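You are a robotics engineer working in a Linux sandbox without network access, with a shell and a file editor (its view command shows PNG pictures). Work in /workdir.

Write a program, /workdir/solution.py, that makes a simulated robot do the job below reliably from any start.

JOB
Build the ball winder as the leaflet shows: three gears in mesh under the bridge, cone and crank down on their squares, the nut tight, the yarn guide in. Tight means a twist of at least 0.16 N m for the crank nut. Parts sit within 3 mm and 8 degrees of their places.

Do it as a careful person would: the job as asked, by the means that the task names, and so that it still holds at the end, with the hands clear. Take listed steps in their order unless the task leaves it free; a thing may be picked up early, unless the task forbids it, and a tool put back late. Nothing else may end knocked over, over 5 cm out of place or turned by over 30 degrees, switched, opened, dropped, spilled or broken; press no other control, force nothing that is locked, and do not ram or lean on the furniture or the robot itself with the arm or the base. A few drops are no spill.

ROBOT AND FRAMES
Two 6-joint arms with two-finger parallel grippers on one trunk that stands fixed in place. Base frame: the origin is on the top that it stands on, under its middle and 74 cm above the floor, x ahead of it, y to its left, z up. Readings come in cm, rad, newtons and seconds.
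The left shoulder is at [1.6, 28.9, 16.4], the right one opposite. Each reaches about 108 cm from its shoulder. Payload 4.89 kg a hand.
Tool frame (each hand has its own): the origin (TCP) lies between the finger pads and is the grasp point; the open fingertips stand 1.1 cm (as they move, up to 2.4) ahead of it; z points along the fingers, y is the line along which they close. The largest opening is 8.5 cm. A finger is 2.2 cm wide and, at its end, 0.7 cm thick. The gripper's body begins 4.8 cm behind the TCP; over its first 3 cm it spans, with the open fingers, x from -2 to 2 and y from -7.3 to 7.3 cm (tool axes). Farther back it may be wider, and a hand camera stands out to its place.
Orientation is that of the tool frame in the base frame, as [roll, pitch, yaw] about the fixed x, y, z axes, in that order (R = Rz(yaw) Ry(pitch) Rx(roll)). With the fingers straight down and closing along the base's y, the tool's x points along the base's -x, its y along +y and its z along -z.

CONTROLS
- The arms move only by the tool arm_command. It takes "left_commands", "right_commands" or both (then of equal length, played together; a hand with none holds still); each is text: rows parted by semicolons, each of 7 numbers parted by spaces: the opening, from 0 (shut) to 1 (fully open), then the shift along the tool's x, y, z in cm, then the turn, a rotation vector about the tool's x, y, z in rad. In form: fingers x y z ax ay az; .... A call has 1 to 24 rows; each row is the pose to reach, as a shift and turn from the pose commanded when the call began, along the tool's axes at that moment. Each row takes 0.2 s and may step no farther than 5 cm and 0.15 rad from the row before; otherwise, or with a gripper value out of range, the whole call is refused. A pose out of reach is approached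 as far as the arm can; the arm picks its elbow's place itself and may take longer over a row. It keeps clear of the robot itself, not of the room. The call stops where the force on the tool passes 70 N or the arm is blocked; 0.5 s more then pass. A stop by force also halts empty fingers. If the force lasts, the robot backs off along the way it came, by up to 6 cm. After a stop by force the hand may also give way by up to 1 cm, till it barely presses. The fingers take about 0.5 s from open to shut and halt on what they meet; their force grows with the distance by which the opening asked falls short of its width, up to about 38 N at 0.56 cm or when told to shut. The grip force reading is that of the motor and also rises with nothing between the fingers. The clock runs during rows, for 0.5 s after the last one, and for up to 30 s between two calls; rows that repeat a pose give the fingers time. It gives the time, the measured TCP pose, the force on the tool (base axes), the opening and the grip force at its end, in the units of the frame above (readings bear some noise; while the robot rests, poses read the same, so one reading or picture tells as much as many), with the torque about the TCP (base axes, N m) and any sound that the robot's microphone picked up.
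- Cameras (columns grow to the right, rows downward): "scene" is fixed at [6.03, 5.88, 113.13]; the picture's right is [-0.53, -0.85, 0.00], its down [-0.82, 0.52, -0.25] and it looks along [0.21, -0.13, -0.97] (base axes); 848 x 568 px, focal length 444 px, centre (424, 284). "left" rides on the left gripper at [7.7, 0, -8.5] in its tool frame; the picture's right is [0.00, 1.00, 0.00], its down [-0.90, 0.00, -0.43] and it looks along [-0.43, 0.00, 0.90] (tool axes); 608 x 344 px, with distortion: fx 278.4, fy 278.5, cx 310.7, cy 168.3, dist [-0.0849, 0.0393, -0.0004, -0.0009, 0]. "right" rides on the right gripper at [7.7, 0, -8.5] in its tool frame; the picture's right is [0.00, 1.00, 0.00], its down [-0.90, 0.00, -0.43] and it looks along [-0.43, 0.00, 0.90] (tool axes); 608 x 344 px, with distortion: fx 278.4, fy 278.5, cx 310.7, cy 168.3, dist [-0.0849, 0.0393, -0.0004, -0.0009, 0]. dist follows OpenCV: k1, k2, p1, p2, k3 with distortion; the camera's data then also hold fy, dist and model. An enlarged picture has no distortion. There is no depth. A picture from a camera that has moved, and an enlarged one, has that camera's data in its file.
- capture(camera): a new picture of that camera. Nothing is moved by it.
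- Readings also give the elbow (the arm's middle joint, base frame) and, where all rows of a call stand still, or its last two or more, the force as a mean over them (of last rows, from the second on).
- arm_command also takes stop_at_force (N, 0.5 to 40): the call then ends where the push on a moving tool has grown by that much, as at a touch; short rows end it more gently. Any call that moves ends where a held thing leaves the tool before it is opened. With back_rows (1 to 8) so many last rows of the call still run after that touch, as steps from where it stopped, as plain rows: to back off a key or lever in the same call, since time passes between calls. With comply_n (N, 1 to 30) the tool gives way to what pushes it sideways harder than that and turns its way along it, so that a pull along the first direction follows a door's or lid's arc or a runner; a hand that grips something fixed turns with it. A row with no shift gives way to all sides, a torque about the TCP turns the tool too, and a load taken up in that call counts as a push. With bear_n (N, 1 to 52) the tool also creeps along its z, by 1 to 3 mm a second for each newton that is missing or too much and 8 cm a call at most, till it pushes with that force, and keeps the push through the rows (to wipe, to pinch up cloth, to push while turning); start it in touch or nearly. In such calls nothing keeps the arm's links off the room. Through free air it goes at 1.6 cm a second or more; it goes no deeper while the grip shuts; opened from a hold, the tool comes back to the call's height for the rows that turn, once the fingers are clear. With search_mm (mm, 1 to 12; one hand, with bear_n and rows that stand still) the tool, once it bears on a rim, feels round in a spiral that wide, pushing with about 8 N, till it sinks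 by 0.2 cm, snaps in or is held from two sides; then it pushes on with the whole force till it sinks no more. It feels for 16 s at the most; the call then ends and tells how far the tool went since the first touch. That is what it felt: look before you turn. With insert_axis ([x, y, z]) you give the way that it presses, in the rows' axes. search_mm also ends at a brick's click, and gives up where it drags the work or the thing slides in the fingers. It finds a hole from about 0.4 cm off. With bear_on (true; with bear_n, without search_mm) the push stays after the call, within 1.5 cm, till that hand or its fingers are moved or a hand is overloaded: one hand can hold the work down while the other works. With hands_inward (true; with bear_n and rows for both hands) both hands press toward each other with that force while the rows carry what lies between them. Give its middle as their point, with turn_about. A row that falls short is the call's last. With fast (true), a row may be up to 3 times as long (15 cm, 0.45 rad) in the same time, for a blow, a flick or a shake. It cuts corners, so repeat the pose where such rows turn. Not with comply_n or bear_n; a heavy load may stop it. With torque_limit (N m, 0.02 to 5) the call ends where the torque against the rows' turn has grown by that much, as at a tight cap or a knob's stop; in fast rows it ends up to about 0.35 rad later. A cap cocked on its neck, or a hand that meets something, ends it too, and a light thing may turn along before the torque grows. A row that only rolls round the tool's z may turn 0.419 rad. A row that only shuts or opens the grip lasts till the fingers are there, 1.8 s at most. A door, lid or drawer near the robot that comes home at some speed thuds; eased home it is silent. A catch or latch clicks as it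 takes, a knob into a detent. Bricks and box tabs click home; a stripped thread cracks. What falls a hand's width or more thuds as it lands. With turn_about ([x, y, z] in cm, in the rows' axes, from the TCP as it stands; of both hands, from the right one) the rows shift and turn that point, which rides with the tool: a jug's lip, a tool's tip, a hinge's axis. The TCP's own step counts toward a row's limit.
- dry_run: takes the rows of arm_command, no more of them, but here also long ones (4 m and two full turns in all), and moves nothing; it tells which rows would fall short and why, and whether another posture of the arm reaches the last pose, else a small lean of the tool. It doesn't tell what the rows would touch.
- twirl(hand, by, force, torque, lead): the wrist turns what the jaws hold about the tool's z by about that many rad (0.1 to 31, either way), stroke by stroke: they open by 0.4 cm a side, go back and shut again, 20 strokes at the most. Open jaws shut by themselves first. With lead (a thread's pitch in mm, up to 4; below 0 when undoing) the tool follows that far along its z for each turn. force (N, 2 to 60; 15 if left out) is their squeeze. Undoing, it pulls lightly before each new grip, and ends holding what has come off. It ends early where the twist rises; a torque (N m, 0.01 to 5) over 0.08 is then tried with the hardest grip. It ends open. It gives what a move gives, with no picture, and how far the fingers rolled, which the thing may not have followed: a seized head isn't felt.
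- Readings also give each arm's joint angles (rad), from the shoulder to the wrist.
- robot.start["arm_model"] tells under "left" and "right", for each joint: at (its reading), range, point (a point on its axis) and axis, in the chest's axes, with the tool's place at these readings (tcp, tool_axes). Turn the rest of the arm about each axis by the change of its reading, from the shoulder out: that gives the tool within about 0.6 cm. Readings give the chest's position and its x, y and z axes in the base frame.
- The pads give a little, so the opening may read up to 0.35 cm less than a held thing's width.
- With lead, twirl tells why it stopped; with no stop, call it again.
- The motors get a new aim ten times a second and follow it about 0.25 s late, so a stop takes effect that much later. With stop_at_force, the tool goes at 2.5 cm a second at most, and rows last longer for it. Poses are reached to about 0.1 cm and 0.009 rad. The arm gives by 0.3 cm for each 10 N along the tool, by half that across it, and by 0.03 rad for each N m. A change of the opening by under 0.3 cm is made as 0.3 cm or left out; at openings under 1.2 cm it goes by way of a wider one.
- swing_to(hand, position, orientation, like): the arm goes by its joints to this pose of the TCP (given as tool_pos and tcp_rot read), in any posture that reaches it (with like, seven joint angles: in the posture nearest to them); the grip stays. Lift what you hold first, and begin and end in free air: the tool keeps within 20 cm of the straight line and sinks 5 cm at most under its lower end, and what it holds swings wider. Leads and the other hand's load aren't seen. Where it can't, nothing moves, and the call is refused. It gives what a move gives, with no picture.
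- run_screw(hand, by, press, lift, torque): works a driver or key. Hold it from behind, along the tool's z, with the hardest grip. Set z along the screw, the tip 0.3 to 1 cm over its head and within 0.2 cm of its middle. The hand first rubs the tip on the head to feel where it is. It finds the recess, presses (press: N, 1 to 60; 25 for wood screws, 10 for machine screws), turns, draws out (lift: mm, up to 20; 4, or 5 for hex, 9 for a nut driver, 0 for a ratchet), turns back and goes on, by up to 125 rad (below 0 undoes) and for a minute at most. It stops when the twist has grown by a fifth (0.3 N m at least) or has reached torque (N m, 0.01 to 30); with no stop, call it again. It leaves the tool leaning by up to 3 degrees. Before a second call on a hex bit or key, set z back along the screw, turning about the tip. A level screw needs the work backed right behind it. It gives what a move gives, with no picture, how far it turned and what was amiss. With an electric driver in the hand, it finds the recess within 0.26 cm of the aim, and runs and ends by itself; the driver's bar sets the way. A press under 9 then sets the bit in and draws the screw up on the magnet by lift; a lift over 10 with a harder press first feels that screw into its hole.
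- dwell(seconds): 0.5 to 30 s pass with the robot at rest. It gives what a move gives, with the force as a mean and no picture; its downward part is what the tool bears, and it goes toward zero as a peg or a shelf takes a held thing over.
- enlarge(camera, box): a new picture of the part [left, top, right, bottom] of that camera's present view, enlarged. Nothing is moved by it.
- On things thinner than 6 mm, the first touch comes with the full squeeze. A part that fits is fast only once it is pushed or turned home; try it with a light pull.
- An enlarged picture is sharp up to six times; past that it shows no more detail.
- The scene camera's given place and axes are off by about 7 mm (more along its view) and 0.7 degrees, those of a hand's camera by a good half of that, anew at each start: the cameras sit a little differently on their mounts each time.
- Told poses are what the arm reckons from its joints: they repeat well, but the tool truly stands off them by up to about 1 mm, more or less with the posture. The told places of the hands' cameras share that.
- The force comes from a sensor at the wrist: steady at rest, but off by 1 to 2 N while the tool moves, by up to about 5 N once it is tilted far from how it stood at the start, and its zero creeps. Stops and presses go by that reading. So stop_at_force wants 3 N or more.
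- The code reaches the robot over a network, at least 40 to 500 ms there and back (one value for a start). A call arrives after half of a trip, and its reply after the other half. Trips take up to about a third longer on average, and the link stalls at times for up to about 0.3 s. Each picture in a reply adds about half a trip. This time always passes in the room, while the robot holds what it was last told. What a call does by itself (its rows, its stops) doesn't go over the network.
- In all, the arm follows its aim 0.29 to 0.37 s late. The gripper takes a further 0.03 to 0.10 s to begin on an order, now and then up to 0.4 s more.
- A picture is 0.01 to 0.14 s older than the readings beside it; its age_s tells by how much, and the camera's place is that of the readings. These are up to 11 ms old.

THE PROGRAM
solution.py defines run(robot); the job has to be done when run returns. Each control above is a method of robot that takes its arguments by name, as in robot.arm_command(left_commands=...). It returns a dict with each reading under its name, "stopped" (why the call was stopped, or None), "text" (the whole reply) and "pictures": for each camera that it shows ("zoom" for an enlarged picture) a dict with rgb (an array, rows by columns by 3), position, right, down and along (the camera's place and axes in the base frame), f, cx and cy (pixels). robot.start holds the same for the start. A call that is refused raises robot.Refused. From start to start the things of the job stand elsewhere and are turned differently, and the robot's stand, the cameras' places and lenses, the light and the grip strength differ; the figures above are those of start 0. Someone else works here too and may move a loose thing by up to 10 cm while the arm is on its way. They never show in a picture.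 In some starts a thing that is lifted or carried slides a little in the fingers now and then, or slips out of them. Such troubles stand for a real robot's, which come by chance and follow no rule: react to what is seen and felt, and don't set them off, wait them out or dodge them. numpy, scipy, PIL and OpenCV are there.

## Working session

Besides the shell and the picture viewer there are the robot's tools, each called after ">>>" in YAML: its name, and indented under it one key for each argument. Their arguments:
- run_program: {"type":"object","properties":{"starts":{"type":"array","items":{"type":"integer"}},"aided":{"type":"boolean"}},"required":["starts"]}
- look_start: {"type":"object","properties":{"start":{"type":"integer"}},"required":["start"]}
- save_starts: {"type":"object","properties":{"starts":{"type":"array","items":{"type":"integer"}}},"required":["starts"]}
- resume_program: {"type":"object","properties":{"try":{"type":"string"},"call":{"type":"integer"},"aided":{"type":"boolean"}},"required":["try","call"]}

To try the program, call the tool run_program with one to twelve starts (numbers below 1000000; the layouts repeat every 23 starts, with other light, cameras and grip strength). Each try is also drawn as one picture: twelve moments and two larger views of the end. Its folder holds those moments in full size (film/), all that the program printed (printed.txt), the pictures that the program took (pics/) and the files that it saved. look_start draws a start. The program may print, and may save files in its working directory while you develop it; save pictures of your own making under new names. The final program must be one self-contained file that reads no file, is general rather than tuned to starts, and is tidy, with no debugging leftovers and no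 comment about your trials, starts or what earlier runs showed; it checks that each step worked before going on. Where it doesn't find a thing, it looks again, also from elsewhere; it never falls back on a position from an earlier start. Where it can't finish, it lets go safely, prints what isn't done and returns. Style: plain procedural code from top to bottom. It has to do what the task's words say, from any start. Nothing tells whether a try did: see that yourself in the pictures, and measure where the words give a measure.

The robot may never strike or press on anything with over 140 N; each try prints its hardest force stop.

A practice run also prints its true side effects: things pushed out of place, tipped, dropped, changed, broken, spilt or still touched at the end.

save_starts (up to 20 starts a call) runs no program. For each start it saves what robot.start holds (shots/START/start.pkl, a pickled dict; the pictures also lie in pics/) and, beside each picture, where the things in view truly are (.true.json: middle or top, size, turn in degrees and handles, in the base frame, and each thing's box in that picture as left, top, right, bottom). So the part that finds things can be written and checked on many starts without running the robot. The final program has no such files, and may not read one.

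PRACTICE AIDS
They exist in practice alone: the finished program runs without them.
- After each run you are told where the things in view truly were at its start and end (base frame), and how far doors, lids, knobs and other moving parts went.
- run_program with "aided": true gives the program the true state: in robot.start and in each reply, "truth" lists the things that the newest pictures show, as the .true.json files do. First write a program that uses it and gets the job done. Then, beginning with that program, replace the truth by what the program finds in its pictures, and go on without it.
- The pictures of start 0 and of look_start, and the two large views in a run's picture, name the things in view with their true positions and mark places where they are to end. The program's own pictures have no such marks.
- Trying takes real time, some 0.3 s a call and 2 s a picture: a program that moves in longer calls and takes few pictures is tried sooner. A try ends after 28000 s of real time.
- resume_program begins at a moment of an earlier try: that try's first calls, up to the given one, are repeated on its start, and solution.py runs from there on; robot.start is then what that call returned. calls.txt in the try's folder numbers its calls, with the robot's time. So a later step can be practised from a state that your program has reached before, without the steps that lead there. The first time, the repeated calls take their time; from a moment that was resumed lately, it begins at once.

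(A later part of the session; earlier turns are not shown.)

```bash
cd /workdir && sed -n 480,930p solution.py
```

```text
        R = R @ cv2.Rodrigues(axis * change)[0]
        t = points[-1] - R @ point
    return pose(t, R) @ arm["tool"], np.array(points), np.array(axes)


def joints_for(arm, goal, seed=None):
    """Joint angles that put the tool at the goal, in the arm's usual posture; None where there are none."""
    angles = np.array(arm["at"] if seed is None else seed)
    for _ in range(30):
        T, points, axes = forward(arm, angles)
        wrist = apply(T, (0, 0, -24.0))
        error = np.r_[(apply(goal, (0, 0, -24.0)) - wrist) / 30, np.cross(T[:3, 2], goal[:3, 2])]
        if np.abs(error).max() < 1e-4:
            roll = np.radians(heading(inv(T) @ goal)) * np.sign(axes[5] @ T[:3, 2])
            angles[5] = wrap(angles[5] + roll, 2 * np.pi)
            return angles if angles[4] > 0.3 else None
        across = axes[:5] - np.outer(axes[:5] @ T[:3, 2], T[:3, 2])
        rates = np.c_[np.cross(axes[:5], wrist - points[:5]) / 30, across]
        step = np.linalg.solve(rates @ rates.T + 1e-4 * np.eye(5), rates @ error)
        angles[:5] += step * min(1.0, 0.35 / np.abs(step).max())
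    return None


def links_of(arm, angles):
    """The arm's links from its foot to the gripper's body: both ends and the radius of each."""
    T, p, _ = forward(arm, angles)
    side = unit(p[1] - p[0])
    return [(p[0] * (1, 1, 0), p[0] + 2 * UP, 6.0), (p[0], p[1] + 2 * side, 6.0), (p[1], p[2] + 13.1 * side, 5.0),
            (p[2] + 2 * side, p[2] + 14 * side, 5.5), (p[2], p[3], 3.8), (p[3] - 3.2 * side, p[4], 4.0),
            (p[4], p[5], 4.0), (p[5], apply(T, (0, 0, -9)), 4.0)]


def between(a, b, part):
    return a @ from_vector(to_vector(inv(a) @ b) * part)


def in_steps(start, goals, length=4.6, angle=0.135):
    """The poses along straight lines through the goals, no farther apart than this."""
    steps = []
    for goal in goals:
        v = to_vector(inv(start) @ goal)
        n = int(max(1, np.ceil(np.linalg.norm(v[:3]) / length), np.ceil(np.linalg.norm(v[3:]) / angle)))
        steps += [start @ from_vector(v * k / n) for k in range(1, n + 1)]
        start = goal
    return steps


def as_rows(start, poses):
    """The poses as shifts and turns from the start; a turn may run on past half a round."""
    rows = [np.zeros(6)]
    for T in poses:
        v = to_vector(inv(start) @ T)
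        rows.append(min(v, v - np.r_[0, 0, 0, 2 * np.pi * unit(v[3:])], key=lambda w: np.linalg.norm(w - rows[-1])))
    return np.array(rows)


def as_commands(hand, rows, width):
    return {hand + "_commands": ";".join(" ".join("%.4f" % v for v in (min(1, width / WIDEST), *row)) for row in rows)}


def take_reply(cell, hand, reply, aimed=None):
    """Keep the readings. The commanded pose is followed as long as the measured one stays with it."""
    cell["now"], cell["moved"] = reply, True
    at = tool_pose(cell, hand)
    off = np.ones(6) if aimed is None or reply["stopped"] else np.abs(to_vector(inv(aimed) @ at))
    cell["aim"][hand] = between(aimed, at, 0.4) if off[:3].max() < 0.1 and off[3:].max() < 0.01 else at
    return reply


def move(cell, hand, goals, width=None, length=4.6, **options):
    """Move the tool along straight lines through the goals. Tells whether it went all the way."""
    if width is not None:
        cell["width"][hand] = min(width, WIDEST)
    steps = in_steps(cell["aim"][hand], goals, length)
    while steps:
        rows = as_rows(cell["aim"][hand], steps[:24])
        change = np.diff(rows, axis=0)
        fits = (np.linalg.norm(change[:, :3], axis=1) < 4.99) & (np.linalg.norm(change[:, 3:], axis=1) < 0.149)
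        count = int(np.cumprod(fits).sum())
        if count == 0:
            return False
        commands = as_commands(hand, rows[1:count + 1], cell["width"][hand])
        try:
            reply = cell["robot"].arm_command(**commands, **options)
        except cell["robot"].Refused:
            return False
        if take_reply(cell, hand, reply, steps[count - 1])["stopped"]:
            return False
        steps = steps[count:]
    return np.linalg.norm(tool_pose(cell, hand)[:3, 3] - goals[-1][:3, 3]) < 0.5


# ---------------------------------------------------------------- room to move in

# The table stands in a corner: how far the walls are behind and to the left of the board's middle.
WALLS = (39.0, 64.0)


def tips_ahead(width):
    """How far the fingertips stand ahead of the TCP at this opening."""
    return np.sqrt(5.75 ** 2 - (width / 2 - 0.55) ** 2) - 3.3


@lru_cache(maxsize=None)
def hand_shape(width):
    tip, gap = tips_ahead(width), width / 2
    finger = [(1.1, gap, gap + 0.7, tip), (1.1, gap, gap + 1.35, tip - 0.7), (1.1, gap, gap + 1.35, tip - 3.8)]
    links = [(1.4, gap, gap + 1.5, tip - 3.4), (2.0, gap, gap + 2.9, tip - 4.5), (2.0, 1.0, max(6.3, gap + 3), -7.0),
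             (2.0, 1.0, max(6.3, gap + 3), -9.0)]
    solids = [np.vstack([rect(x, (outer - inner) / 2, z, 0, side * (outer + inner) / 2) for x, inner, outer, z in part])
              for part in (finger, links) for side in (1, -1)]
    solids += [block(2.0, 3.8, -8.0, -4.8), lathe([(3.9, -7.8), (4.5, -15.0), (4.5, -19.0)], n=12),
               block(1.3, 1.8, -12.8, -8.2, -5.0), block(3.0, 1.0, -14.0, -11.5, 6.0),
               block(1.9, 2.2, -12.5, -7.6, 8.6)]
    return make_shape(solids, spacing=0.8)


def furniture(cell):
    """The table, the camera's mast and the arms' feet; round the board, the leaflet behind and the cloths beside it."""
    solids = [block(200, 200, -10, 0), lathe([(5.2, -1), (5.2, 90)], n=12), block(4.5, 3.2, 6, 12, 4.5)]
    solids += [lathe([(7.8, -1), (7.8, 3), (6.6, 9), (6.6, 23)], *arm["point"][0][:2], 16)
               for arm in cell["arm"].values()]
    if "board" in cell["at"]:
        leaflet, cloths = np.vstack([rect(11, 27, -1, 28.2), rect(7, 27, 27.5, 32.2)]), block(14, 30, -1, 7, -18, -85)
        solids += [apply(cell["at"]["board"], points) for points in (leaflet, cloths)]
    return [planes_of(points) for points in solids]


def gap_between(shape, T, other, U):
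    """About the distance between two things (below 0: they overlap); 3 stands for any wider one."""
    gap = 3.0
    for a, b, relative in ((shape, other, inv(U) @ T), (other, shape, inv(T) @ U)):
        points = apply(relative, a["skin"])
        points = points[((points > b["corners"].min(0) - 3) & (points < b["corners"].max(0) + 3)).all(1)]
        if len(points):
            gap = min(gap, clearance(b["bulk"], points).min())
    return gap


def gaps_around(cell, shape, T, skip=()):
    """The distances from the shape at this pose to each piece of furniture and to each thing."""
    gaps = [gap_between(shape, T, SHAPES[name], U) for name, U in cell["at"].items() if name not in skip]
    return np.r_[clearances(cell["furniture"], apply(T, shape["skin"])).min(1), gaps]


def room_around(cell, shape, T, skip=()):
    return gaps_around(cell, shape, T, skip).min()


def hand_gaps(cell, hand, T, width):
    """The gaps around the hand at this pose and around what it holds."""
    name, grip = cell["held"].get(hand, (None, None))
    gaps = gaps_around(cell, hand_shape(round(width, 1)), T)
    return np.minimum(gaps, gaps_around(cell, SHAPES[name], T @ grip)) if name else gaps


def hand_passes(cell, hand, T, width, wish, ends):
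    """Whether the hand keeps this far from everything. Near an end of its way, the gaps that it has there will do."""
    for end, gaps in ends:
        if np.linalg.norm((T - end)[:2, 3]) < 7:
            wish = np.minimum(wish, gaps - 0.15)
    return (hand_gaps(cell, hand, T, width) >= wish).all()


def sight_blocks(cell, shots, name):
    """The other things that may stand between the cameras and this one."""
    things = dict(cell["at"], **{held: tool_pose(cell, hand) @ grip for hand, (held, grip) in cell["held"].items()})
    return [planes for other, U in things.items() if other != name
            and any(in_picture(s, project(s, apply(U, SHAPES[other]["skin"]))).any() for s in shots)
            for planes in move_planes(U, SHAPES[other]["bulk"][other == "board":])] + cell["furniture"][1:]


def resting(cell, name, spot, R):
    """The pose of a thing that is turned like R and lies on the board or the table with its middle over the spot."""
    shape, R = SHAPES[name], R[:3, :3]
    T = pose(np.r_[spot[:2], 0] - R @ shape["middle"], R)
    if name in ("board", "base"):
        return pose((*T[:2, 3], 0), R)
    corners = apply(T, shape["corners"])
    over = np.abs(apply(inv(cell["at"]["board"]), corners)[:, :2]) < (16, 41) if "board" in cell["at"] else [[True]]
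    return shift(0, 0, (BOARD_TOP * np.all(over, 1) - corners[:, 2]).max()) @ T


def joints_now(cell, hand):
    return np.array(cell["now"][hand + "_joint angles"])[cell["arm"][hand]["real"]]


def balls_of(arm, angles):
    """Balls (x, y, z, radius) that fill the arm, eight to a link, and its hand."""
    ends = np.array([[(*a, radius), (*b, radius)] for a, b, radius in links_of(arm, angles)])
    skin = apply(forward(arm, angles)[0], hand_shape(5.0)["skin"][::6])
    return np.vstack([*np.linspace(ends[:, 0], ends[:, 1], 8, axis=1), np.c_[skin, np.zeros(len(skin))]])


def parking(hand):
    return shift(48, SIDE[hand] * 35, 42) @ down()


def elbow_room(cell, hand, angles, other=None):
    """How far the arm stays from its foot and upper arm, the mast, the walls, the leaflet, the other arm (parked, if
    not given) and the ends of its joints' ranges."""
    own, mast = balls_of(cell["arm"][hand], angles), np.linspace((0, 0, 0, 5), (0, 0, 80, 5), 20)
    other = cell["parked"][OTHER[hand]] if other is None else other
    pairs = (own[40:], own[:24]), (own[16:], np.vstack([mast, other]))
    rooms = [(cdist(a[:, :3], b[:, :3]) - a[:, 3:] - b[:, 3]).min() for a, b in pairs]
    if "board" in cell["at"]:
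        rooms.append((WALLS - apply(inv(cell["at"]["board"]), own[:, :3])[:, :2] - own[:, 3:]).min() + 1)
        rooms.append((clearance(cell["furniture"][-2:], own[32:64, :3]) - own[32:64, 3]).min() + 1)
    return min(*rooms, 35 * ((cell["arm"][hand]["range"] - angles[:, None]) * (-1, 1)).min())


def awkward(cell, hand, T):
    """A cost for the arm's posture at this pose; infinite where it is out of reach."""
    angles = joints_for(cell["arm"][hand], T) if T[2, 2] < -0.4 else None
    room = -1.0 if angles is None else elbow_room(cell, hand, angles)
    if room < 2.5:
        return np.inf
    return (angle_between(T[:3, 2], -UP) / 15 + abs(angles[5]) / 1.5 + 2 * max(0, 4.5 - room) ** 2
            + 8 * max(0, angles[2] - 2.6) + 8 * max(0, 0.9 - angles[2]))


def in_reach(cell, hand, path):
    """Asks the robot whether the arm can follow this path without meeting itself."""
    rows = as_rows(cell["aim"][hand], path)[np.unique(np.linspace(1, len(path), 24).round().astype(int))]
    try:
        return "short" not in cell["robot"].dry_run(**as_commands(hand, rows, cell["width"][hand]))["text"]
    except cell["robot"].Refused:
        return False


def by_joints(arm, a, b):
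    """The poses that the tool passes when the joints turn evenly from a to b; None where one is out of reach."""
    first, last, path = joints_for(arm, a), joints_for(arm, b), [a]
    if first is None or last is None:
        return None
    count = int(np.abs(last - first).max() / 0.01) + 1
    for k in range(1, count):
        T = forward(arm, first + (last - first) * k / count)[0]
        step = to_vector(inv(path[-1]) @ T)
        if np.linalg.norm(step[:3]) > 3.8 or np.linalg.norm(step[3:]) > 0.11:
            path.append(T)
    return [*path, b]


def ways_between(arm, start, goal):
    """Paths from start to goal, the lowest and plainest first: out, up, over by the joints, down and in."""
    ends = [(T, T @ shift(0, 0, -6), shift(*12 * unit((38, 0) - T[:2, 3]), 3) @ T) for T in (start, goal)]
    for (first, last), height in product(product(*ends), (0, 10, 13, 16, 19, 23, 28, 34)):
        if not 0 < height <= min(first[2, 3], last[2, 3]):
            over = by_joints(arm, *(shift(0, 0, max(0, height - T[2, 3])) @ T for T in (first, last)))
            if over:
                path = [start, first, *over, last, goal]
                yield [T for before, T in zip(path, path[1:]) if np.abs(T - before).max() > 1e-6] or [goal]


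def arm_room(cell, hand, poses):
    """The arm's elbow room at each of these poses in turn, with the other arm as it stands."""
    angles, other = joints_now(cell, hand), balls_of(cell["arm"][OTHER[hand]], joints_now(cell, OTHER[hand]))
    for T in poses:
        angles = joints_for(cell["arm"][hand], T, angles)
        yield -np.inf if angles is None else elbow_room(cell, hand, angles, other)


def route(cell, hand, goal, width, then=()):
    """A free way to the goal from which the arm can go on through the further poses. None where there is none."""
    start, asked = cell["aim"][hand], 0
    ends = [(T, hand_gaps(cell, hand, T, width)) for T in (start, goal)]
    inner, final = arm_room(cell, hand, (start, goal))
    if final < 1.5:
        return None
    inner = min(inner, final)
    for wish, elbow in ((1.5, min(3.5, inner - 0.2)), (0.5, min(2.0, inner - 0.5))):
        for path in ways_between(cell["arm"][hand], start, goal):
            if (asked < 6 and all(room >= elbow for room in arm_room(cell, hand, in_steps(start, path)))
                    and all(hand_passes(cell, hand, T, width, wish, ends) for T in in_steps(start, path, 1.5, 0.1))):
                if in_reach(cell, hand, in_steps(start, [*path, *then])):
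                    return path
                asked += 1
    return None


def travel(cell, hand, goal, width=None, then=()):
    """Park the other hand and take this one to the goal. Tells whether it got there."""
    park(cell, OTHER[hand])
    wide = cell["now"][hand + "_width"] if hand in cell["held"] else max(cell["width"][hand], width or 0)
    path = route(cell, hand, goal, wide, then)
    return path is not None and move(cell, hand, path, width, 2.5 if hand in cell["held"] else 4.6)


def park(cell, hand):
    """Take the hand out of the way; where no way is found, it first draws back and up."""
    for _ in range(3):
        if np.abs(cell["aim"][hand] - parking(hand)).max() > 0.5:
            path = route(cell, hand, parking(hand), cell["now"][hand + "_width"])
            move(cell, hand, path or [shift(0, 0, 5) @ cell["aim"][hand] @ shift(0, 0, -2)])


# ---------------------------------------------------------------- finding things

# For each thing: the way in Lab in which its colour stands out, by about how much, and its breadth in cm.
LOOKS = dict(base=((-0.5, -1, -0.4), 20, 9), large=((-0.2, 1, 0), 35, 7), idler=((0, 0, 1), 25, 5),
             small=((-0.2, 0, -1), 40, 3.5), bridge=((0.2, 0.6, 0.8), 10, 5), cone=((1, -0.1, -0.8), 12, 8),
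             crank=((-1, 0.5, -0.1), 22, 3.5), nut=((-1, -0.2, -0.4), 28, 2.8), guide=((-0.1, 0.6, 0.8), 10, 2.8))
PALE = ("bridge", "cone", "guide")
# After how many degrees about its own axis a thing looks alike, the steps in which to try that turn while it stands
# and while it leans, and in how many directions to lean it.
REPEATS = dict(base=(360, 4, 4, 1), large=(15, 5, 7.5, 30), idler=(20, 5, 10, 24), small=(36, 9, 12, 24),
               bridge=(360, 4, 5, 10), cone=(1, 1, 1, 48), crank=(360, 10, 12, 12), nut=(22.5, 11.25, 11.25, 24),
               guide=(180, 15, 45, 48))
LEANS = (12, 24, 36, 50, 65, 80, 90, 105, 120, 135, 150, 165)
FLAT = (0, 0, 1e5, 1e6, 1e6, 0)
GRID = np.stack(np.broadcast_arrays(*np.meshgrid(np.arange(2, 66, 0.4), np.arange(-62, 62, 0.4)), 2.0), -1)


def new_shot(cell, picture, hand):
    axes = Rotation.from_matrix(np.array([picture[k] for k in ("right", "down", "along")]).T).as_matrix()
    told = pose(picture["position"], axes)
    lab = cv2.cvtColor(picture["rgb"].astype(np.float32) / 255, cv2.COLOR_RGB2Lab)
    shot = dict(rgb=picture["rgb"], lab=cv2.GaussianBlur(lab, (0, 0), 0.8), f=picture["f"], cx=picture["cx"],
                cy=picture["cy"], hand=hand, tool=tool_pose(cell, hand), told=told, pose=told @ cell["mount"][hand])
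    fingers = hand_shape(round(cell["now"][hand + "_width"], 1))["bulk"][:5]
    links = [grown(link[:2], link[2]) for h in HANDS for link in links_of(cell["arm"][h], joints_now(cell, h))[1:3]]
    links = [planes_of(points) for points in links if in_picture(shot, project(shot, points)).any()]
    return dict(shot, hiding=move_planes(shot["tool"], fingers) + links)


def guesses_at(cell, name, spot, leans):
    """Poses in which the thing may lie at this spot with these leans. The bridge looks alike from both sides."""
    period, fine, coarse, count = REPEATS[name]
    guesses = []
    for lean in (lean for lean in leans if lean <= 90 or name != "bridge"):
        ways = np.linspace(0, 2 * np.pi, 1 + int(count * np.sin(np.radians(lean)) + 0.5), endpoint=False)
        raised = shift(0, 0, 0 if lean else dict(bridge=0.8, guide=0.4).get(name, 0))
        guesses += [raised @ resting(cell, name, spot, turn((np.cos(a), np.sin(a), 0), lean) @ spin(yaw))
                    for a, yaw in product(ways, np.arange(0, period, coarse if lean % 180 else fine))]
    return guesses


def in_shadow(solids, shot):
    """Which places of the search grid the picture shows with one of the solids before them or just behind."""
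    eye, hidden = shot["pose"][:3, 3], np.zeros(GRID.shape[:2], bool)
    floor = eye + (GRID - eye) * eye[2] / (eye[2] - GRID[0, 0, 2])
    for row in range(0, len(GRID), 10):
        ends = floor[row:row + 10].reshape(-1, 3)
        hidden[row:row + 10] = crosses([p - (0, 0, 0, 0.3) for p in solids], ends, eye[None]).reshape(-1, GRID.shape[1])
    return hidden


def peaks(contrast, free, breadth, count):
    peak = free & (contrast > 0.25) & (contrast == cv2.dilate(contrast, np.ones((int(breadth * 4) + 1,) * 2)))
    return list(GRID[peak][np.argsort(-contrast[peak])[:count]])


def likely_spots(cell, name, shot):
    """Places where the picture has a patch of about this thing's colour and breadth, or a knot of unknown edges."""
    way, usual, breadth = LOOKS[name]
    uv, known = project(shot, GRID), np.zeros(shot["rgb"].shape[:2], np.uint8)
    if "free" not in shot:
        shot["free"] = in_picture(shot, uv) & ~in_shadow(shot["hiding"] + cell["furniture"][1:], shot)
    for other, T in cell["at"].items():
        known |= silhouette(SHAPES[other], T, shot) if other not in (name, "board") else 0
    free = shot["free"] & (sample(cv2.dilate(known, np.ones((5, 5))), uv) == 0)
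    if not free.any():
        return []
    value = sample(shot["lab"], uv) @ unit(way).astype(np.float32)
    value = np.where(free, value - np.median(value[free]), 0) + 128
    around = cv2.medianBlur(np.clip(value, 0, 255).astype(np.uint8), int(breadth * 4) * 2 + 1)
    contrast = cv2.GaussianBlur((value - around) * free, (0, 0), breadth * 0.55) / usual
    spots = peaks(contrast, free, breadth, 7 if breadth < 5 else 2)
    if name in PALE:
        steep = sum((cv2.Sobel(shot["lab"], -1, *way) / 8) ** 2 for way in ((1, 0), (0, 1))).sum(2)
        edges = sample(cv2.GaussianBlur(steep / (steep + 8), (0, 0), 1.2), uv)
        free = cv2.erode(np.uint8(free), np.ones((5, 5))) > 0
        spots += peaks(cv2.GaussianBlur(edges * free, (0, 0), breadth * 1.0) / 0.4, free, breadth, 5)
    return spots


def silhouette(shape, T, shot):
    mask = np.zeros(shot["rgb"].shape[:2], np.uint8)
    for lump in shape["lumps"]:
        outline = cv2.convexHull(np.round(project(shot, apply(T, lump)) * 8).astype(np.int32))
        cv2.fillConvexPoly(mask, outline, 1, shift=3)
    return mask


def standing_out(name, T, shot):
    """How well the colours inside and around the thing's outline bear it out, from 0 to 1."""
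    way, usual, _ = LOOKS[name]
    mask = silhouette(SHAPES[name], T, shot)
    band = 0.3 * shot["f"] / np.linalg.norm(T[:3, 3] - shot["pose"][:3, 3])
    away = cv2.distanceTransform(1 - mask, cv2.DIST_L2, 3)
    inside, outside = shot["lab"][mask > 0], shot["lab"][(away > band) & (away < 3 * band)]
    if len(inside) < 30 or len(outside) < 30:
        return 0.0
    step = np.median(inside, 0) - np.median(outside, 0)
    cut = (np.median(outside, 0) + step / 2) @ unit(way)
    sorted_right = (inside @ unit(way) > cut).mean() + (outside @ unit(way) < cut).mean() - 1
    return max(0.0, sorted_right) * np.clip(step @ unit(way) / usual, 0, 1) * max(0.0, unit(step) @ unit(way)) ** 2


def sightings(cell, name, shots):
    """Where the wide pictures may show this thing: (merit, pose), the likeliest first."""
    shape, seen = SHAPES[name], []
    for shot in shots:
        others = sight_blocks(cell, [shot], name)
        for spot in likely_spots(cell, name, shot):
            radius = dict(base=9.0, bridge=8.0, cone=4.0, crank=3.5, guide=3.5).get(name, 2.0)
            guesses = guesses_at(cell, name, spot, [0])
            rating, T = best_matches(shape, guesses, shot, radius, max(0.25, radius / 14), others)[0]
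            seen.append((rating * max(standing_out(name, T, shot), rating * (name in PALE)), T))
    places = []
    for merit, T in sorted(seen, key=lambda sighting: -sighting[0]):
        same = [place for place in places
                if np.linalg.norm((apply(place[1], shape["middle"]) - apply(T, shape["middle"]))[:2]) < 3]
        if same:
            same[0][0] += 0.2 * merit
        else:
            places.append([merit, T])
    return sorted(places, key=lambda place: -place[0])


def find_board(cell, shots):
    """The board is the big sheet under the winder's base."""
    shape, best = SHAPES["board"], []
    for shot in shots:
        guesses = [pose(cell["at"]["base"][:3, 3]) @ spin(yaw) @ shift(8) for yaw in range(-12, 13, 2)]
        best.append(best_matches(shape, guesses, shot, 12, 0.5, cell["furniture"][1:])[0][1])
    fits = [fit_edges(shape, T, shots, (0.8, 0.4), FLAT, cell["furniture"][1:]) for T in best]
    return max(fits, key=lambda T: edge_support(shape, T, shots, cell["furniture"][1:]))


# ---------------------------------------------------------------- looking

# The share of its edges that a close picture has to bear out before a thing counts as seen.
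SUPPORT = dict(base=0.3, large=0.33, idler=0.33, small=0.33, bridge=0.33, crank=0.36, nut=0.3, cone=0.3, guide=0.33)


def take(cell, hand, name=None, T=None, margin=1.0):
    """A picture from this hand: of its whole view, or enlarged round the place where a thing should be."""
    if cell["moved"]:
        cell["now"], cell["moved"] = cell["robot"].dwell(seconds=0.5), False
    lens = cell["robot"].start["pictures"][hand]
    size = np.array(lens["rgb"].shape[1::-1], float)
    middle, half = size / 2, size / 2
    if name:
        q = apply(inv(tool_pose(cell, hand) @ CAMERA @ cell["mount"][hand]) @ T, SHAPES[name]["corners"])
        uv = np.clip(q[:, :2] / np.maximum(q[:, 2:], 1.0) * lens["f"] * 0.97 + (lens["cx"], lens["cy"]), 0, size)
        half = size * np.clip(((np.ptp(uv, axis=0) / 2 + margin * lens["f"] / q[:, 2].mean()) / size).max(), 0.09, 0.5)
        middle = np.clip((uv.min(0) + uv.max(0)) / 2, half, size - half)
    reply = cell["robot"].enlarge(camera=hand, box=[int(round(v)) for v in (*(middle - half), *(middle + half))])
    return new_shot(cell, reply["pictures"]["zoom"], hand)
```

```bash
cd /workdir && sed -n 930,1350p solution.py
```

```text
    return new_shot(cell, reply["pictures"]["zoom"], hand)


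def view_pose(target, distance, yaw, lean):
    """The tool's pose from which its camera has the target a little below the fingers."""
    R = down(yaw, lean)
    return pose(target - apply(R, CAMERA[:3, 3] + distance * unit((-0.28, 0, 1)))) @ R


def look_at(cell, hand, name, T, avoid=(), margin=2.0):
    """A picture of a thing and this margin round it, from well above and not from the ways to avoid.

    None if the arm can't get there."""
    target, views = apply(T, SHAPES[name]["middle"]), []
    distance = 14 + 0.5 * SHAPES[name]["size"] + 1.5 * margin
    for yaw, lean, more in product(range(-180, 180, 30), (-25, -10, 0, 15, 30, 45), (0, 6)):
        goal = view_pose(target, distance + more, yaw, lean)
        angles, way = joints_for(cell["arm"][hand], goal), apply(goal, CAMERA[:3, 3]) - target
        if angles is not None and all(angle_between(way, other) > 22 for other in avoid):
            slant = abs(angle_between(way, UP) - 30 * (name == "guide" and tilt_of(T) < 30 and margin < 8))
            cost = np.abs(angles - joints_now(cell, hand)).max() + slant / 20 + more / 6
            views.append((cost + abs(yaw) / (60 if name == "bridge" else 200), goal, angles))
    blocks = [planes for other, U in cell["at"].items() if other not in (name, "board", "base") and margin < 8
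              for planes in move_planes(U, SHAPES[other]["bulk"])] + cell["furniture"][1:]
    tries = 0
    for _, goal, angles in sorted(views, key=lambda view: view[0]):
        eye = apply(goal, CAMERA[:3, 3])
        arms = np.vstack([balls_of(cell["arm"][hand], angles)[:24], cell["parked"][OTHER[hand]]])
        free = (cdist(np.linspace(target, eye, 12), arms[:, :3]) - arms[:, 3]).min() > 1.5
        if (tries < 6 and free and elbow_room(cell, hand, angles) > 3.5
                and hand_gaps(cell, hand, goal, WIDEST).min() > 2 and not crosses(blocks, target[None], eye[None])[0]):
            if travel(cell, hand, goal, WIDEST):
                return take(cell, hand, name, T, margin)
            tries += 1
    return None


def survey(cell, hand, sweep=0):
    """Wide pictures of this hand's side of the table: of the far part, then of the near one."""
    shots = []
    x, y, z, yaw = [(34, 24, 44, 0), (38, 33, 42, 10), (38, 10, 40, -15)][sweep % 3]
    for lean in (8, 35):
        R = down(SIDE[hand] * yaw, lean)
        if travel(cell, hand, pose(np.array([x, SIDE[hand] * y, z]) - apply(R, CAMERA[:3, 3])) @ R, WIDEST):
            shots.append(take(cell, hand))
    return shots


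def camera_misses(v, base, seen):
    """By how many pixels the base is missed if the camera sits off by v[:6] and the base stands off by v[6:]."""
    T, mount = shift(*v[6:8]) @ base @ spin(v[8]), from_vector(v)
    misses = [project(dict(shot, pose=shot["told"] @ mount), apply(T, points)) - uv for shot, points, uv in seen]
    return np.r_[np.concatenate(misses).ravel(), v[:3] * (6, 6, 2), v[3:6] * 250]


def calibrate(cell, hand):
    """Find how the camera really sits on this hand, and which way round the winder's base stands, from pictures of
    the base taken all round it. Tells whether they agree."""
    shape, rough, shots, trials = SHAPES["base"], cell["at"]["base"], [], []
    for yaw, lean in ((50, 0), (0, 12), (-50, 0)):
        if travel(cell, hand, view_pose(apply(rough, (0, 0, 3)), 27, SIDE[hand] * yaw, lean), WIDEST):
            shots.append(take(cell, hand, "base", rough, 1.5))
    for base in (rough, rough @ spin(180)):
        seen, total = [], 0.0
        for shot in shots:
            guesses = [shift(0, 0, z) @ base @ spin(yaw) for yaw in (-3, 0, 3) for z in np.arange(-2.4, 2.5, 0.6)]
            fits = [refined("base", T, [shot], (), (0.5, 0.3, 0.2, 0.1, 0.1))
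                    for _, T in best_matches(shape, guesses, shot, 3.0, 0.2)[:2]]
            support, T = max(fits, key=lambda fit: fit[0])
            if support > SUPPORT["base"]:
                points = visible_edges(shape, T, shot, most=60)[0]
                seen.append((shot, points, project(shot, apply(T, points))))
                total += support
        trials.append((total, base, seen))
    _, base, seen = max(trials, key=lambda trial: trial[0])
    if len(seen) < 2:
        return False
    fit = least_squares(camera_misses, np.zeros(9), x_scale=[1, 1, 1, 0.03, 0.03, 0.03, 1, 1, 3], args=(base, seen))
    if np.sqrt(np.mean(fit.fun ** 2)) > 1.5:
        return False
    cell["mount"][hand], cell["at"]["base"] = from_vector(fit.x), shift(*fit.x[6:8]) @ base @ spin(fit.x[8])
    return True


def refined(name, T, shots, others, slack=(0.3, 0.2, 0.1, 0.06)):
    """Fit the thing from this pose on: (support, pose). A gear is tried turned on by parts of a tooth and, for its
    square, by whole teeth."""
    shape = SHAPES[name]
    T = fit_edges(shape, T, shots, slack, others=others)
    if name in TEETH:
        pitch = 360 / TEETH[name]
        T = max((T @ spin(pitch * k / 6) for k in range(-2, 4)), key=lambda U: edge_support(shape, U, shots, others))
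        T = fit_edges(shape, T, shots, slack[-2:], others=others)
        options = [T @ spin(pitch * k) for k in range(dict(large=6, idler=1, small=5)[name])]
        T = max(options, key=lambda U: edge_support(SQUARE, U, shots, others))
    return edge_support(shape, T, shots, others), T


def likely(cell, name, T, shots, others, support):
    """Whether the thing could really be there: in view, of the right colour, and resting on something."""
    skin = apply(T, SHAPES[name]["skin"])
    shown = [shot for shot in shots if in_picture(shot, project(shot, skin)).mean() > 0.8
             and crosses(others + shot["hiding"], skin + 0.2 * UP, shot["pose"][None, :3, 3]).mean() < 0.5]
    plain = name in PALE or support > 1.6 * SUPPORT[name]
    return (any(plain or standing_out(name, T, shot) > 0.08 for shot in shown)
            and room_around(cell, SHAPES[name], T, [name]) < 0.7)


def above_ground(cell, name, T, shot):
    """The pose, drawn toward the camera if it would reach into the board or the table."""
    middle, eye = apply(T, SHAPES[name]["middle"]), shot["pose"][:3, 3]
    sunk = max(0.0, resting(cell, name, middle, T)[2, 3] - T[2, 3])
    return pose((eye - middle) * sunk / max(1.0, eye[2] - middle[2])) @ T


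def unlike(shape, matches, count):
    """The best of the matches, without those that are much like a better one."""
    kept, marks = [], shape["middle"] + np.array([(0, 0, 0), 2 * UP, shape["longest"] * shape["size"] / 2])
    for _, T in matches:
        if len(kept) < count and all(np.abs(apply(T, marks) - apply(U, marks))[:, :2].max() > 0.7 for U in kept):
            kept.append(T)
    return kept


def locate(cell, name, shots, near, radius=2.0):
    """Find a thing that lies within the radius of this pose, in any posture, also on the winder: (support, pose)."""
    shape, others = SHAPES[name], sight_blocks(cell, shots, name)
    shot = dict(shots[-1], known=[(SHAPES[other], U, sight_blocks(cell, shots, other))
                                  for other, U in cell["at"].items() if other != name])
    spot, fits = apply(near, shape["middle"]), [(0.0, 0.0, near)]
    by_base = (np.abs(apply(inv(cell["at"]["base"]), spot)[:2]) - (4.8, 13)).max() < radius + 1
    spot = on_level(shot, project(shot, spot), 2.5)[0]
    for leans in ((0, 180), LEANS):
        guesses = guesses_at(cell, name, spot, leans)
        matches = best_matches(shape, guesses, shot, radius + shape["size"] / 12, 0.1 + shape["size"] / 80,
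                               levels=(0, 1.6, 3.6, 5.8) if by_base else (0,))
        level = [next((T for _, T in matches if abs(tilt_of(T) - lean) < 1), near) for lean in (0, 180, 90)]
        seated = [seat for seat in [nearest_seat(cell, name, near)] if np.hypot(*(seat - near)[:2, 3]) < radius + 1]
        for T in unlike(shape, matches, 10) + level[2:] if leans == LEANS else [near, *level[:2], *seated]:
            T = above_ground(cell, name, fit_edges(shape, T, [shot], (0.5, 0.3)), shot)
            support, T = refined(name, T, [shot], others)
            if len(shots) > 1:
                support, T = refined(name, T, shots, others, (0.5, 0.3, 0.2, 0.1, 0.06))
            raised = above_ground(cell, name, T, shot)
            if raised[2, 3] < T[2, 3] + 1 and likely(cell, name, raised, shots, others, support):
                fits.append((edge_evidence(shape, T, shots, others), support, raised))
        _, support, T = max(fits, key=lambda fit: fit[0])
        if support > 1.5 * SUPPORT[name] and abs(wrap(tilt_of(T), 180)) < 3:
            break
    return support, T


def either_look(cell, name, near, shots, margin):
    """A picture of a place from the nearer hand or else the other, from another way than those taken so far."""
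    ways = [shot["pose"][:3, 3] - apply(near, SHAPES[name]["middle"]) for shot in shots]
    first, second = sorted(HANDS, key=lambda hand: -SIDE[hand] * near[1, 3])
    return look_at(cell, first, name, near, ways, margin) or look_at(cell, second, name, near, ways, margin)


def confirm(cell, name, near):
    """Look at a place from close by, from two ways if in doubt. Gives the pictures if the thing is there."""
    shots, support, T = [], 0.0, near
    for _ in range(2):
        shot = either_look(cell, name, T, shots, 2.0)
        if shot is None:
            break
        shots.append(shot)
        support, T = locate(cell, name, shots, T)
        if support < 0.7 * SUPPORT[name] or (support > 1.4 * SUPPORT[name] and tilt_of(T) < 3):
            break
    if support < SUPPORT[name]:
        return None
    cell["at"][name] = T
    return shots


def search_near(cell, name, near):
    """Search the ground all round a place, from two ways if need be. Gives close pictures of the thing, or None."""
    shots, found = [], None
    while len(shots) < 2 and not found:
        shots.append(either_look(cell, name, near, shots, 11.0))
        if shots[-1] is None:
            break
        support, T = locate(cell, name, shots[-1:], near, 13.0)
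        found = confirm(cell, name, T) if support > 0.7 * SUPPORT[name] else None
    return found


def look_for(cell, name):
    """Find the thing where it was last seen, or near there, or anywhere on the table. Gives close pictures, or None."""
    last = cell["at"].pop(name, None)
    shots = None if last is None or cell["lost"] else confirm(cell, name, last)
    cell["lost"] = False
    if last is not None and not shots:
        shots = search_near(cell, name, last)
    for sweep in range(3):
        if shots:
            break
        wide = [shot for hand in HANDS for shot in survey(cell, hand, sweep)]
        places = sightings(cell, name, wide)
        if last is not None:
            places.sort(key=lambda place: -place[0] / (15 + np.linalg.norm(place[1][:2, 3] - last[:2, 3])))
        shots = next(filter(None, (confirm(cell, name, T) for _, T in places[:3])), None)
        if places and not shots:
            shots = search_near(cell, name, places[min(sweep, len(places) - 1)][1])
    return shots


def follow_base(cell, shots):
    """Measure the winder's base again; what sits on it goes along. Tells whether it was seen."""
    shape, old, others = SHAPES["base"], cell["at"]["base"], sight_blocks(cell, shots, "base")
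    stiff = (30, 30, 150, 3e4, 3e4, 300)
    T = fit_edges(shape, old, shots, (0.2, 0.1, 0.1), stiff, others)
    support = edge_support(shape, T, shots, others)
    for enough, radius, step, turned in ((2.3, 1.2, 0.12, 6), (1.3, 3.0, 0.2, 30), (1.3, 11.0, 0.35, 30)):
        if support < enough * SUPPORT["base"]:
            guesses = [old @ spin(yaw) for yaw in range(-turned, turned + 1, 2)]
            U = best_matches(shape, guesses, shots[-1], radius, step, others)[0][1]
            U = fit_edges(shape, U, shots, (0.4, 0.2, 0.1, 0.1), stiff, others)
            support, T = max((support, T), (edge_support(shape, U, shots, others), U), key=lambda fit: fit[0])
    if support > SUPPORT["base"]:
        carried = pose(T[:3, 3]) @ spin(heading(T) - heading(old)) @ pose(-old[:3, 3])
        for name in ("base", *cell["done"]):
            cell["at"][name] = carried @ cell["at"][name]
    return support > SUPPORT["base"]


# ---------------------------------------------------------------- taking hold

# Where a part may be held: x and y of the place, the least height there, the height that the fingertips keep above,
# the part's width, the step between the turns of the hand (and the first turn), how far past the place the fingertips
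# reach, and the greatest lean with which the part can be fitted (below 0: it has to be taken anew for that).
HOLDS = dict(large=[(0, 0, 2.6, 1.35, 2.2, (15, 0), 1.2, 40)],
             idler=[(0, 0, 1.9, 1.3, 2.2, (15, 0), 0.6, 30)],
             small=[(0, 0, 2.6, 1.35, 2.2, (15, 0), 1.2, 30)],
             bridge=[(0, y, 0.5, floor, 3.78, (180, 90), depth, 20)
                     for floor, depth in ((-9, 0.8), (0.2, 0.3)) for y in (-0.5, 1.5, -2.5)],
             crank=[(2.2, 0, 0.8, 0.3, 2.6, (180, 0), 0.5, 20), (5.04, 0, 3.2, 1.5, 1.62, (15, 0), 1.0, -1)],
             nut=[(0, 0, 1.2, 0.3, 2.82, (22.5, 0), 0.9, 0)],
             cone=[(0, 0, 5.6, 2.0, 3.75, (15, 0), 1.1, 20)],
             guide=[(0, 0, 7.2, 0, 1.2, (180, 0), 1.0, 50), (0, 0, 5.5, 0, 1.38, (180, 90), 0.3, 50),
                    *[(0, y, 5.5, 0, 1.38, (180, 90), 0, 50) for y in (0.45, -0.45, 0.7, -0.7)],
                    *[(x, 0, 5.5, 0, 1.2, (180, 0), 0, 50) for x in (0.45, -0.45)]])
BACK = 6.5


def grasps(name):
    """All ways to hold the part: the tool's pose in the part's frame, the width, and a cost."""
    found = []
    for rank, (x, y, height, floor, width, (step, first), depth, most) in enumerate(HOLDS[name]):
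        for lean in (0, *(s * a for a in (10, 20, 30, 40, 50, 60, 75, 90) for s in (1, -1))):
            a, fits = np.radians(abs(lean)), abs(lean) <= most
            z = max(height, floor + depth * np.cos(a) + 1.1 * np.sin(a))
            for yaw in np.arange(first, first + 360, step) if fits or depth else ():
                T = shift(x, y, z) @ down(yaw, lean) @ shift(0, 0, depth - tips_ahead(width))
                found.append(dict(pose=T, width=width, fits=fits, cost=abs(lean) / 12 + 0.5 * rank + 8 * (not fits)))
    return found


def squeezed(points):
    """Of points in the fingertips' frame: the width and the middle of what the pads meet, and how skew it sits.

    None if they get no hold on it."""
    inside = points[(np.abs(points[:, 0]) < 1.1) & (np.abs(points[:, 2] + 1.8) < 1.8)]
    firm = inside[(np.abs(inside[:, 0]) < 0.9) & (inside[:, 2] < -0.2)]
    if len(firm) == 0:
        return None
    low, high = inside[:, 1].min(), inside[:, 1].max()
    touched = firm[firm[:, 1] < low + 0.12, ::2], firm[firm[:, 1] > high - 0.12, ::2]
    if not (all(map(len, touched)) and 0.8 < high - low < 7.8):
        return None
    return high - low, (low + high) / 2, cdist(*touched).min() / (high - low)


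def pinches(name, now):
    """Ways to just pinch the part as it lies, so as to put it down better.

    The fingers close level or along one of the part's axes, round its middle or on its nearest edge."""
    points, found = apply(now, SHAPES[name]["point"]), []
    places = dict(bridge=[(0, y, 0.45) for y in (0, -5, 5, -7.5, 7.5)], guide=[(0, 0, z) for z in (5.5, 7.5, 3)])
    places = places.get(name, [HOLDS[name][0][:3]])
    first = np.degrees(np.arctan2(*now[1::-1, 2])) if 20 < tilt_of(now) < 160 else heading(now)
    axes = [spin(first + yaw)[:3, 1] for yaw in range(0, 360, 15)]
    axes += [axis for axis in (*now[:3, :3].T, *-now[:3, :3].T) if 0.15 < abs(axis[2]) < 0.9]
    for place, axis, lean in product(places, axes, range(-60, 61, 15)):
        along = unit(axis * axis[2] - UP)
        hand = pose(apply(now, place), np.c_[np.cross(axis, along), axis, along]) @ turn((0, 1, 0), lean)
        across = apply(inv(hand), points)
        edge = across[np.abs(across[:, 0]) < 1.1, 2].min(initial=0) + 1.3
        for depth, floor in [(1.1, 0.3), (1.1, 0.3 + BOARD_TOP), (0.45, 0.3)] + [(edge, 0.3)] * int(edge < 0):
            tips = hand @ shift(0, 0, depth)
            tips = shift(0, 0, max(0, floor - tips[2, 3] + 1.1 * abs(tips[2, 0]))) @ tips
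            width, middle, skew = squeezed(apply(inv(tips), points)) or (0, 0, np.inf)
            if skew < (0.1 if name == "bridge" else 0.5):
                found.append(dict(pose=inv(now) @ tips @ shift(0, middle, -tips_ahead(width)), width=width, fits=False,
                                  cost=15 + 15 * skew - 2 * depth + 2.5 * (place != places[0])))
    return found


def seats(cell, name):
    """The poses in which the part sits right on the winder, each with a cost."""
    base, at = cell["at"]["base"], cell["at"]
    turned = {other: heading(inv(base) @ at[other]) for other in ("large", "idler", "small") if other in cell["done"]}
    if name in ("idler", "small"):
        mate, pitch = MATES[name], 360 / TEETH[name]
        first = 90 - (0.5 + (90 + turned[mate]) * TEETH[mate] / 360) * pitch
        return [(0, base @ shift(0, AXLES[name], 2.4) @ spin(first + pitch * k)) for k in range(TEETH[name])]
    if name == "crank":
        ways = [turned["large"] + 90 * k for k in range(4)]
        return [(abs(wrap(way - 180)) / 6, base @ shift(0, AXLES["large"], 6.0) @ spin(way)) for way in ways]
    y, z, first, step = dict(large=(AXLES["large"], 2.4, 0, 90), bridge=(sum(DOWELS) / 2, 5.0, 0, 360),
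                             nut=(AXLES["large"], THREAD_START, 0, 22.5), cone=(AXLES["small"], 6.0, 0, 15),
                             guide=(SOCKET, 2.54, 0, 180))[name]
    return [(0, base @ shift(0, y, z) @ spin(first + way)) for way in np.arange(0, 360, step)]


def places_for(cell, hand, name, grasp, targets):
    """Those of the target poses at which this hand can let go of the part, about the best first: (cost, pose)."""
    hand_open, queue = hand_shape(round(min(WIDEST, grasp["width"] + 0.9), 1)), []
    for number, (cost, T) in enumerate(targets):
        tool = T @ grasp["pose"]
        if apply(tool, hand_open["corners"])[:, 2].min() > BOARD_TOP + 0.1:
            heappush(queue, (cost + (180 - tilt_of(tool)) / 15 + 0.5, number, False))
    while queue and queue[0][0] < np.inf:
        cost, number, rated = heappop(queue)
        own, T = targets[number]
        tool = T @ grasp["pose"]
        if not rated:
            heappush(queue, (own + awkward(cell, hand, tool), number, True))
        elif (all(room_around(cell, hand_open, tool @ shift(0, 0, -back), [name]) > 0.1 for back in (0, 3))
              and awkward(cell, hand, shift(0, 0, 8) @ tool) < np.inf):
            yield cost, T


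def free_spot(cell, hand, name):
    """The handiest place on the board that has room for the part."""
    shape = SHAPES[name]
    spots = [apply(cell["at"]["board"], (x, y, 0)) for x in range(-11, 12, 2) for y in range(-36, 37, 3)]
    spots.sort(key=lambda spot: np.linalg.norm(spot[:2] - (38, SIDE[hand] * 19)))
    reach = max(5.5 if name == "guide" else 4.0, np.hypot(*(shape["corners"] - shape["middle"]).T[:2]).max())
    free = make_shape([lathe([(reach + 1.5, 1.2), (reach + 1.5, 5)], n=12)], spacing=0.7)
    return max(spots, key=lambda spot: min(0.0, room_around(cell, free, pose(spot), [name]) - 0.25))


def rests(cell, name, grasp, spot):
    """Poses in which the part can be put down at the spot, to be taken anew: each with a cost.

    The nearer to upright the better. The guide can't stand, and is best laid down with its eye to the left; the crank
    is best turned as it is to be fitted."""
    turns = [np.eye(4)] + [down(0, lean) @ inv(grasp["pose"]) for lean in range(-60, 61, 15)]
    poses = [shift(0, 0, 0.25) @ resting(cell, name, spot, spin(yaw) @ R) for R in turns for yaw in range(0, 360, 45)]
    return [(angle_between(T[:3, 2], (0, 1, 0) if name == "guide" else UP) / 6
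             + (name == "crank") * angle_between(T[:3, 0], (-1, 0, 0)) / 60, T) for T in poses]


def worked_out(cell, name, grasp, spot):
    """The plan for taking the part with this grasp, with what it costs besides the grasp; None if there is no room."""
    now, hand, width = cell["at"][name], grasp["hand"], grasp["width"]
    tool = now @ grasp["pose"]
    ready, openings = tool @ shift(0, 0, -BACK), []
    if gap_between(hand_shape(round(width + 0.4, 1)), tool, SHAPES[name], now) < 0:
        return None
    for extra in (1.8, 0.9):
        hand_open = hand_shape(round(min(WIDEST, width + extra), 1))
        rooms = [room_around(cell, hand_open, tool @ shift(0, 0, -back), [name]) for back in (0, 0.7, 2.5, 4.5)]
        if rooms[0] > 0.12 and min(rooms[1:]) > 0.2:
            openings.append((4 * max(0, 0.8 - min(rooms[1:])) + 1.8 - extra, width + extra))
    wide = [w for w in (min(WIDEST, width + 4), min(WIDEST, width + 1.8))
            if openings and room_around(cell, hand_shape(round(w, 1)), ready) > 0.7]
    worst = max(awkward(cell, hand, T) for T in (ready, shift(0, 0, 3.5) @ tool)) if wide else np.inf
    for direct in (True, False)[not grasp["fits"]:] if worst < np.inf else ():
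        targets = seats(cell, name) if direct else rests(cell, name, grasp, spot)
        for cost, _ in places_for(cell, hand, name, grasp, targets):
            cost += max(0, worst - grasp["posture"]) + min(openings)[0] + 8 * (grasp["fits"] and not direct)
            return dict(grasp, direct=direct, wide=wide[0], opening=min(openings)[1], ready=ready, cost=cost)
    return None


def plans_for(cell, name):
    """Ways to take the part from where it lies, about the best first; those like one already tried come later.

    Each is worked out, in two stages, only when its cost so far is the least."""
    now, queue = cell["at"][name], []
    spots = {hand: free_spot(cell, hand, name) for hand in HANDS}
    for number, (hand, grasp) in enumerate(product(HANDS, grasps(name) + pinches(name, now))):
        tool = now @ grasp["pose"]
        tried = sum(np.abs(T - tool)[:3, :3].max() < 0.3 and np.abs(T - tool).max() < 3 for T in cell["tried"])
        cost = grasp["cost"] + max(0, -SIDE[hand] * now[1, 3] / 8) + 2 * tried
        heappush(queue, (cost, number, dict(grasp, hand=hand)))
    while queue and queue[0][0] < np.inf:
        cost, number, plan = heappop(queue)
        if "posture" not in plan:
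            plan["posture"] = awkward(cell, plan["hand"], now @ plan["pose"])
            heappush(queue, (cost + plan["posture"], number, plan))
        elif "ready" not in plan:
            plan = worked_out(cell, name, plan, spots[plan["hand"]])
            if plan:
                plan["cost"] += cost
                heappush(queue, (0.85 * plan["cost"] - 0.3, number, plan))
        else:
            yield plan


def close_in(cell, name, shots, unseen_will_do):
    """Bring a hand over the part and look once more from there, where something may hide it.

    Gives the plan to follow, or None."""
    for _ in range(3):
        old = cell["at"][name]
        plan = next((plan for plan in islice(plans_for(cell, name), 25) if travel(
            cell, plan["hand"], plan["ready"], plan["wide"], [plan["ready"] @ shift(0, 0, BACK + 0.4)])), None)
        if plan is None:
            return None
        shots = [*shots[-2:], take(cell, plan["hand"], name, old, 1.5)]
        others = sight_blocks(cell, shots, name)
        support, T = refined(name, old, shots[-1:], others)
        if support < 1.2 * SUPPORT[name]:
            support, T = max((support, T), locate(cell, name, shots[-1:], old), key=lambda fit: fit[0])
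        if support < SUPPORT[name]:
            return plan if unseen_will_do else None
        # Pictures from several ways give the depth better, as long as their told places agree.
```

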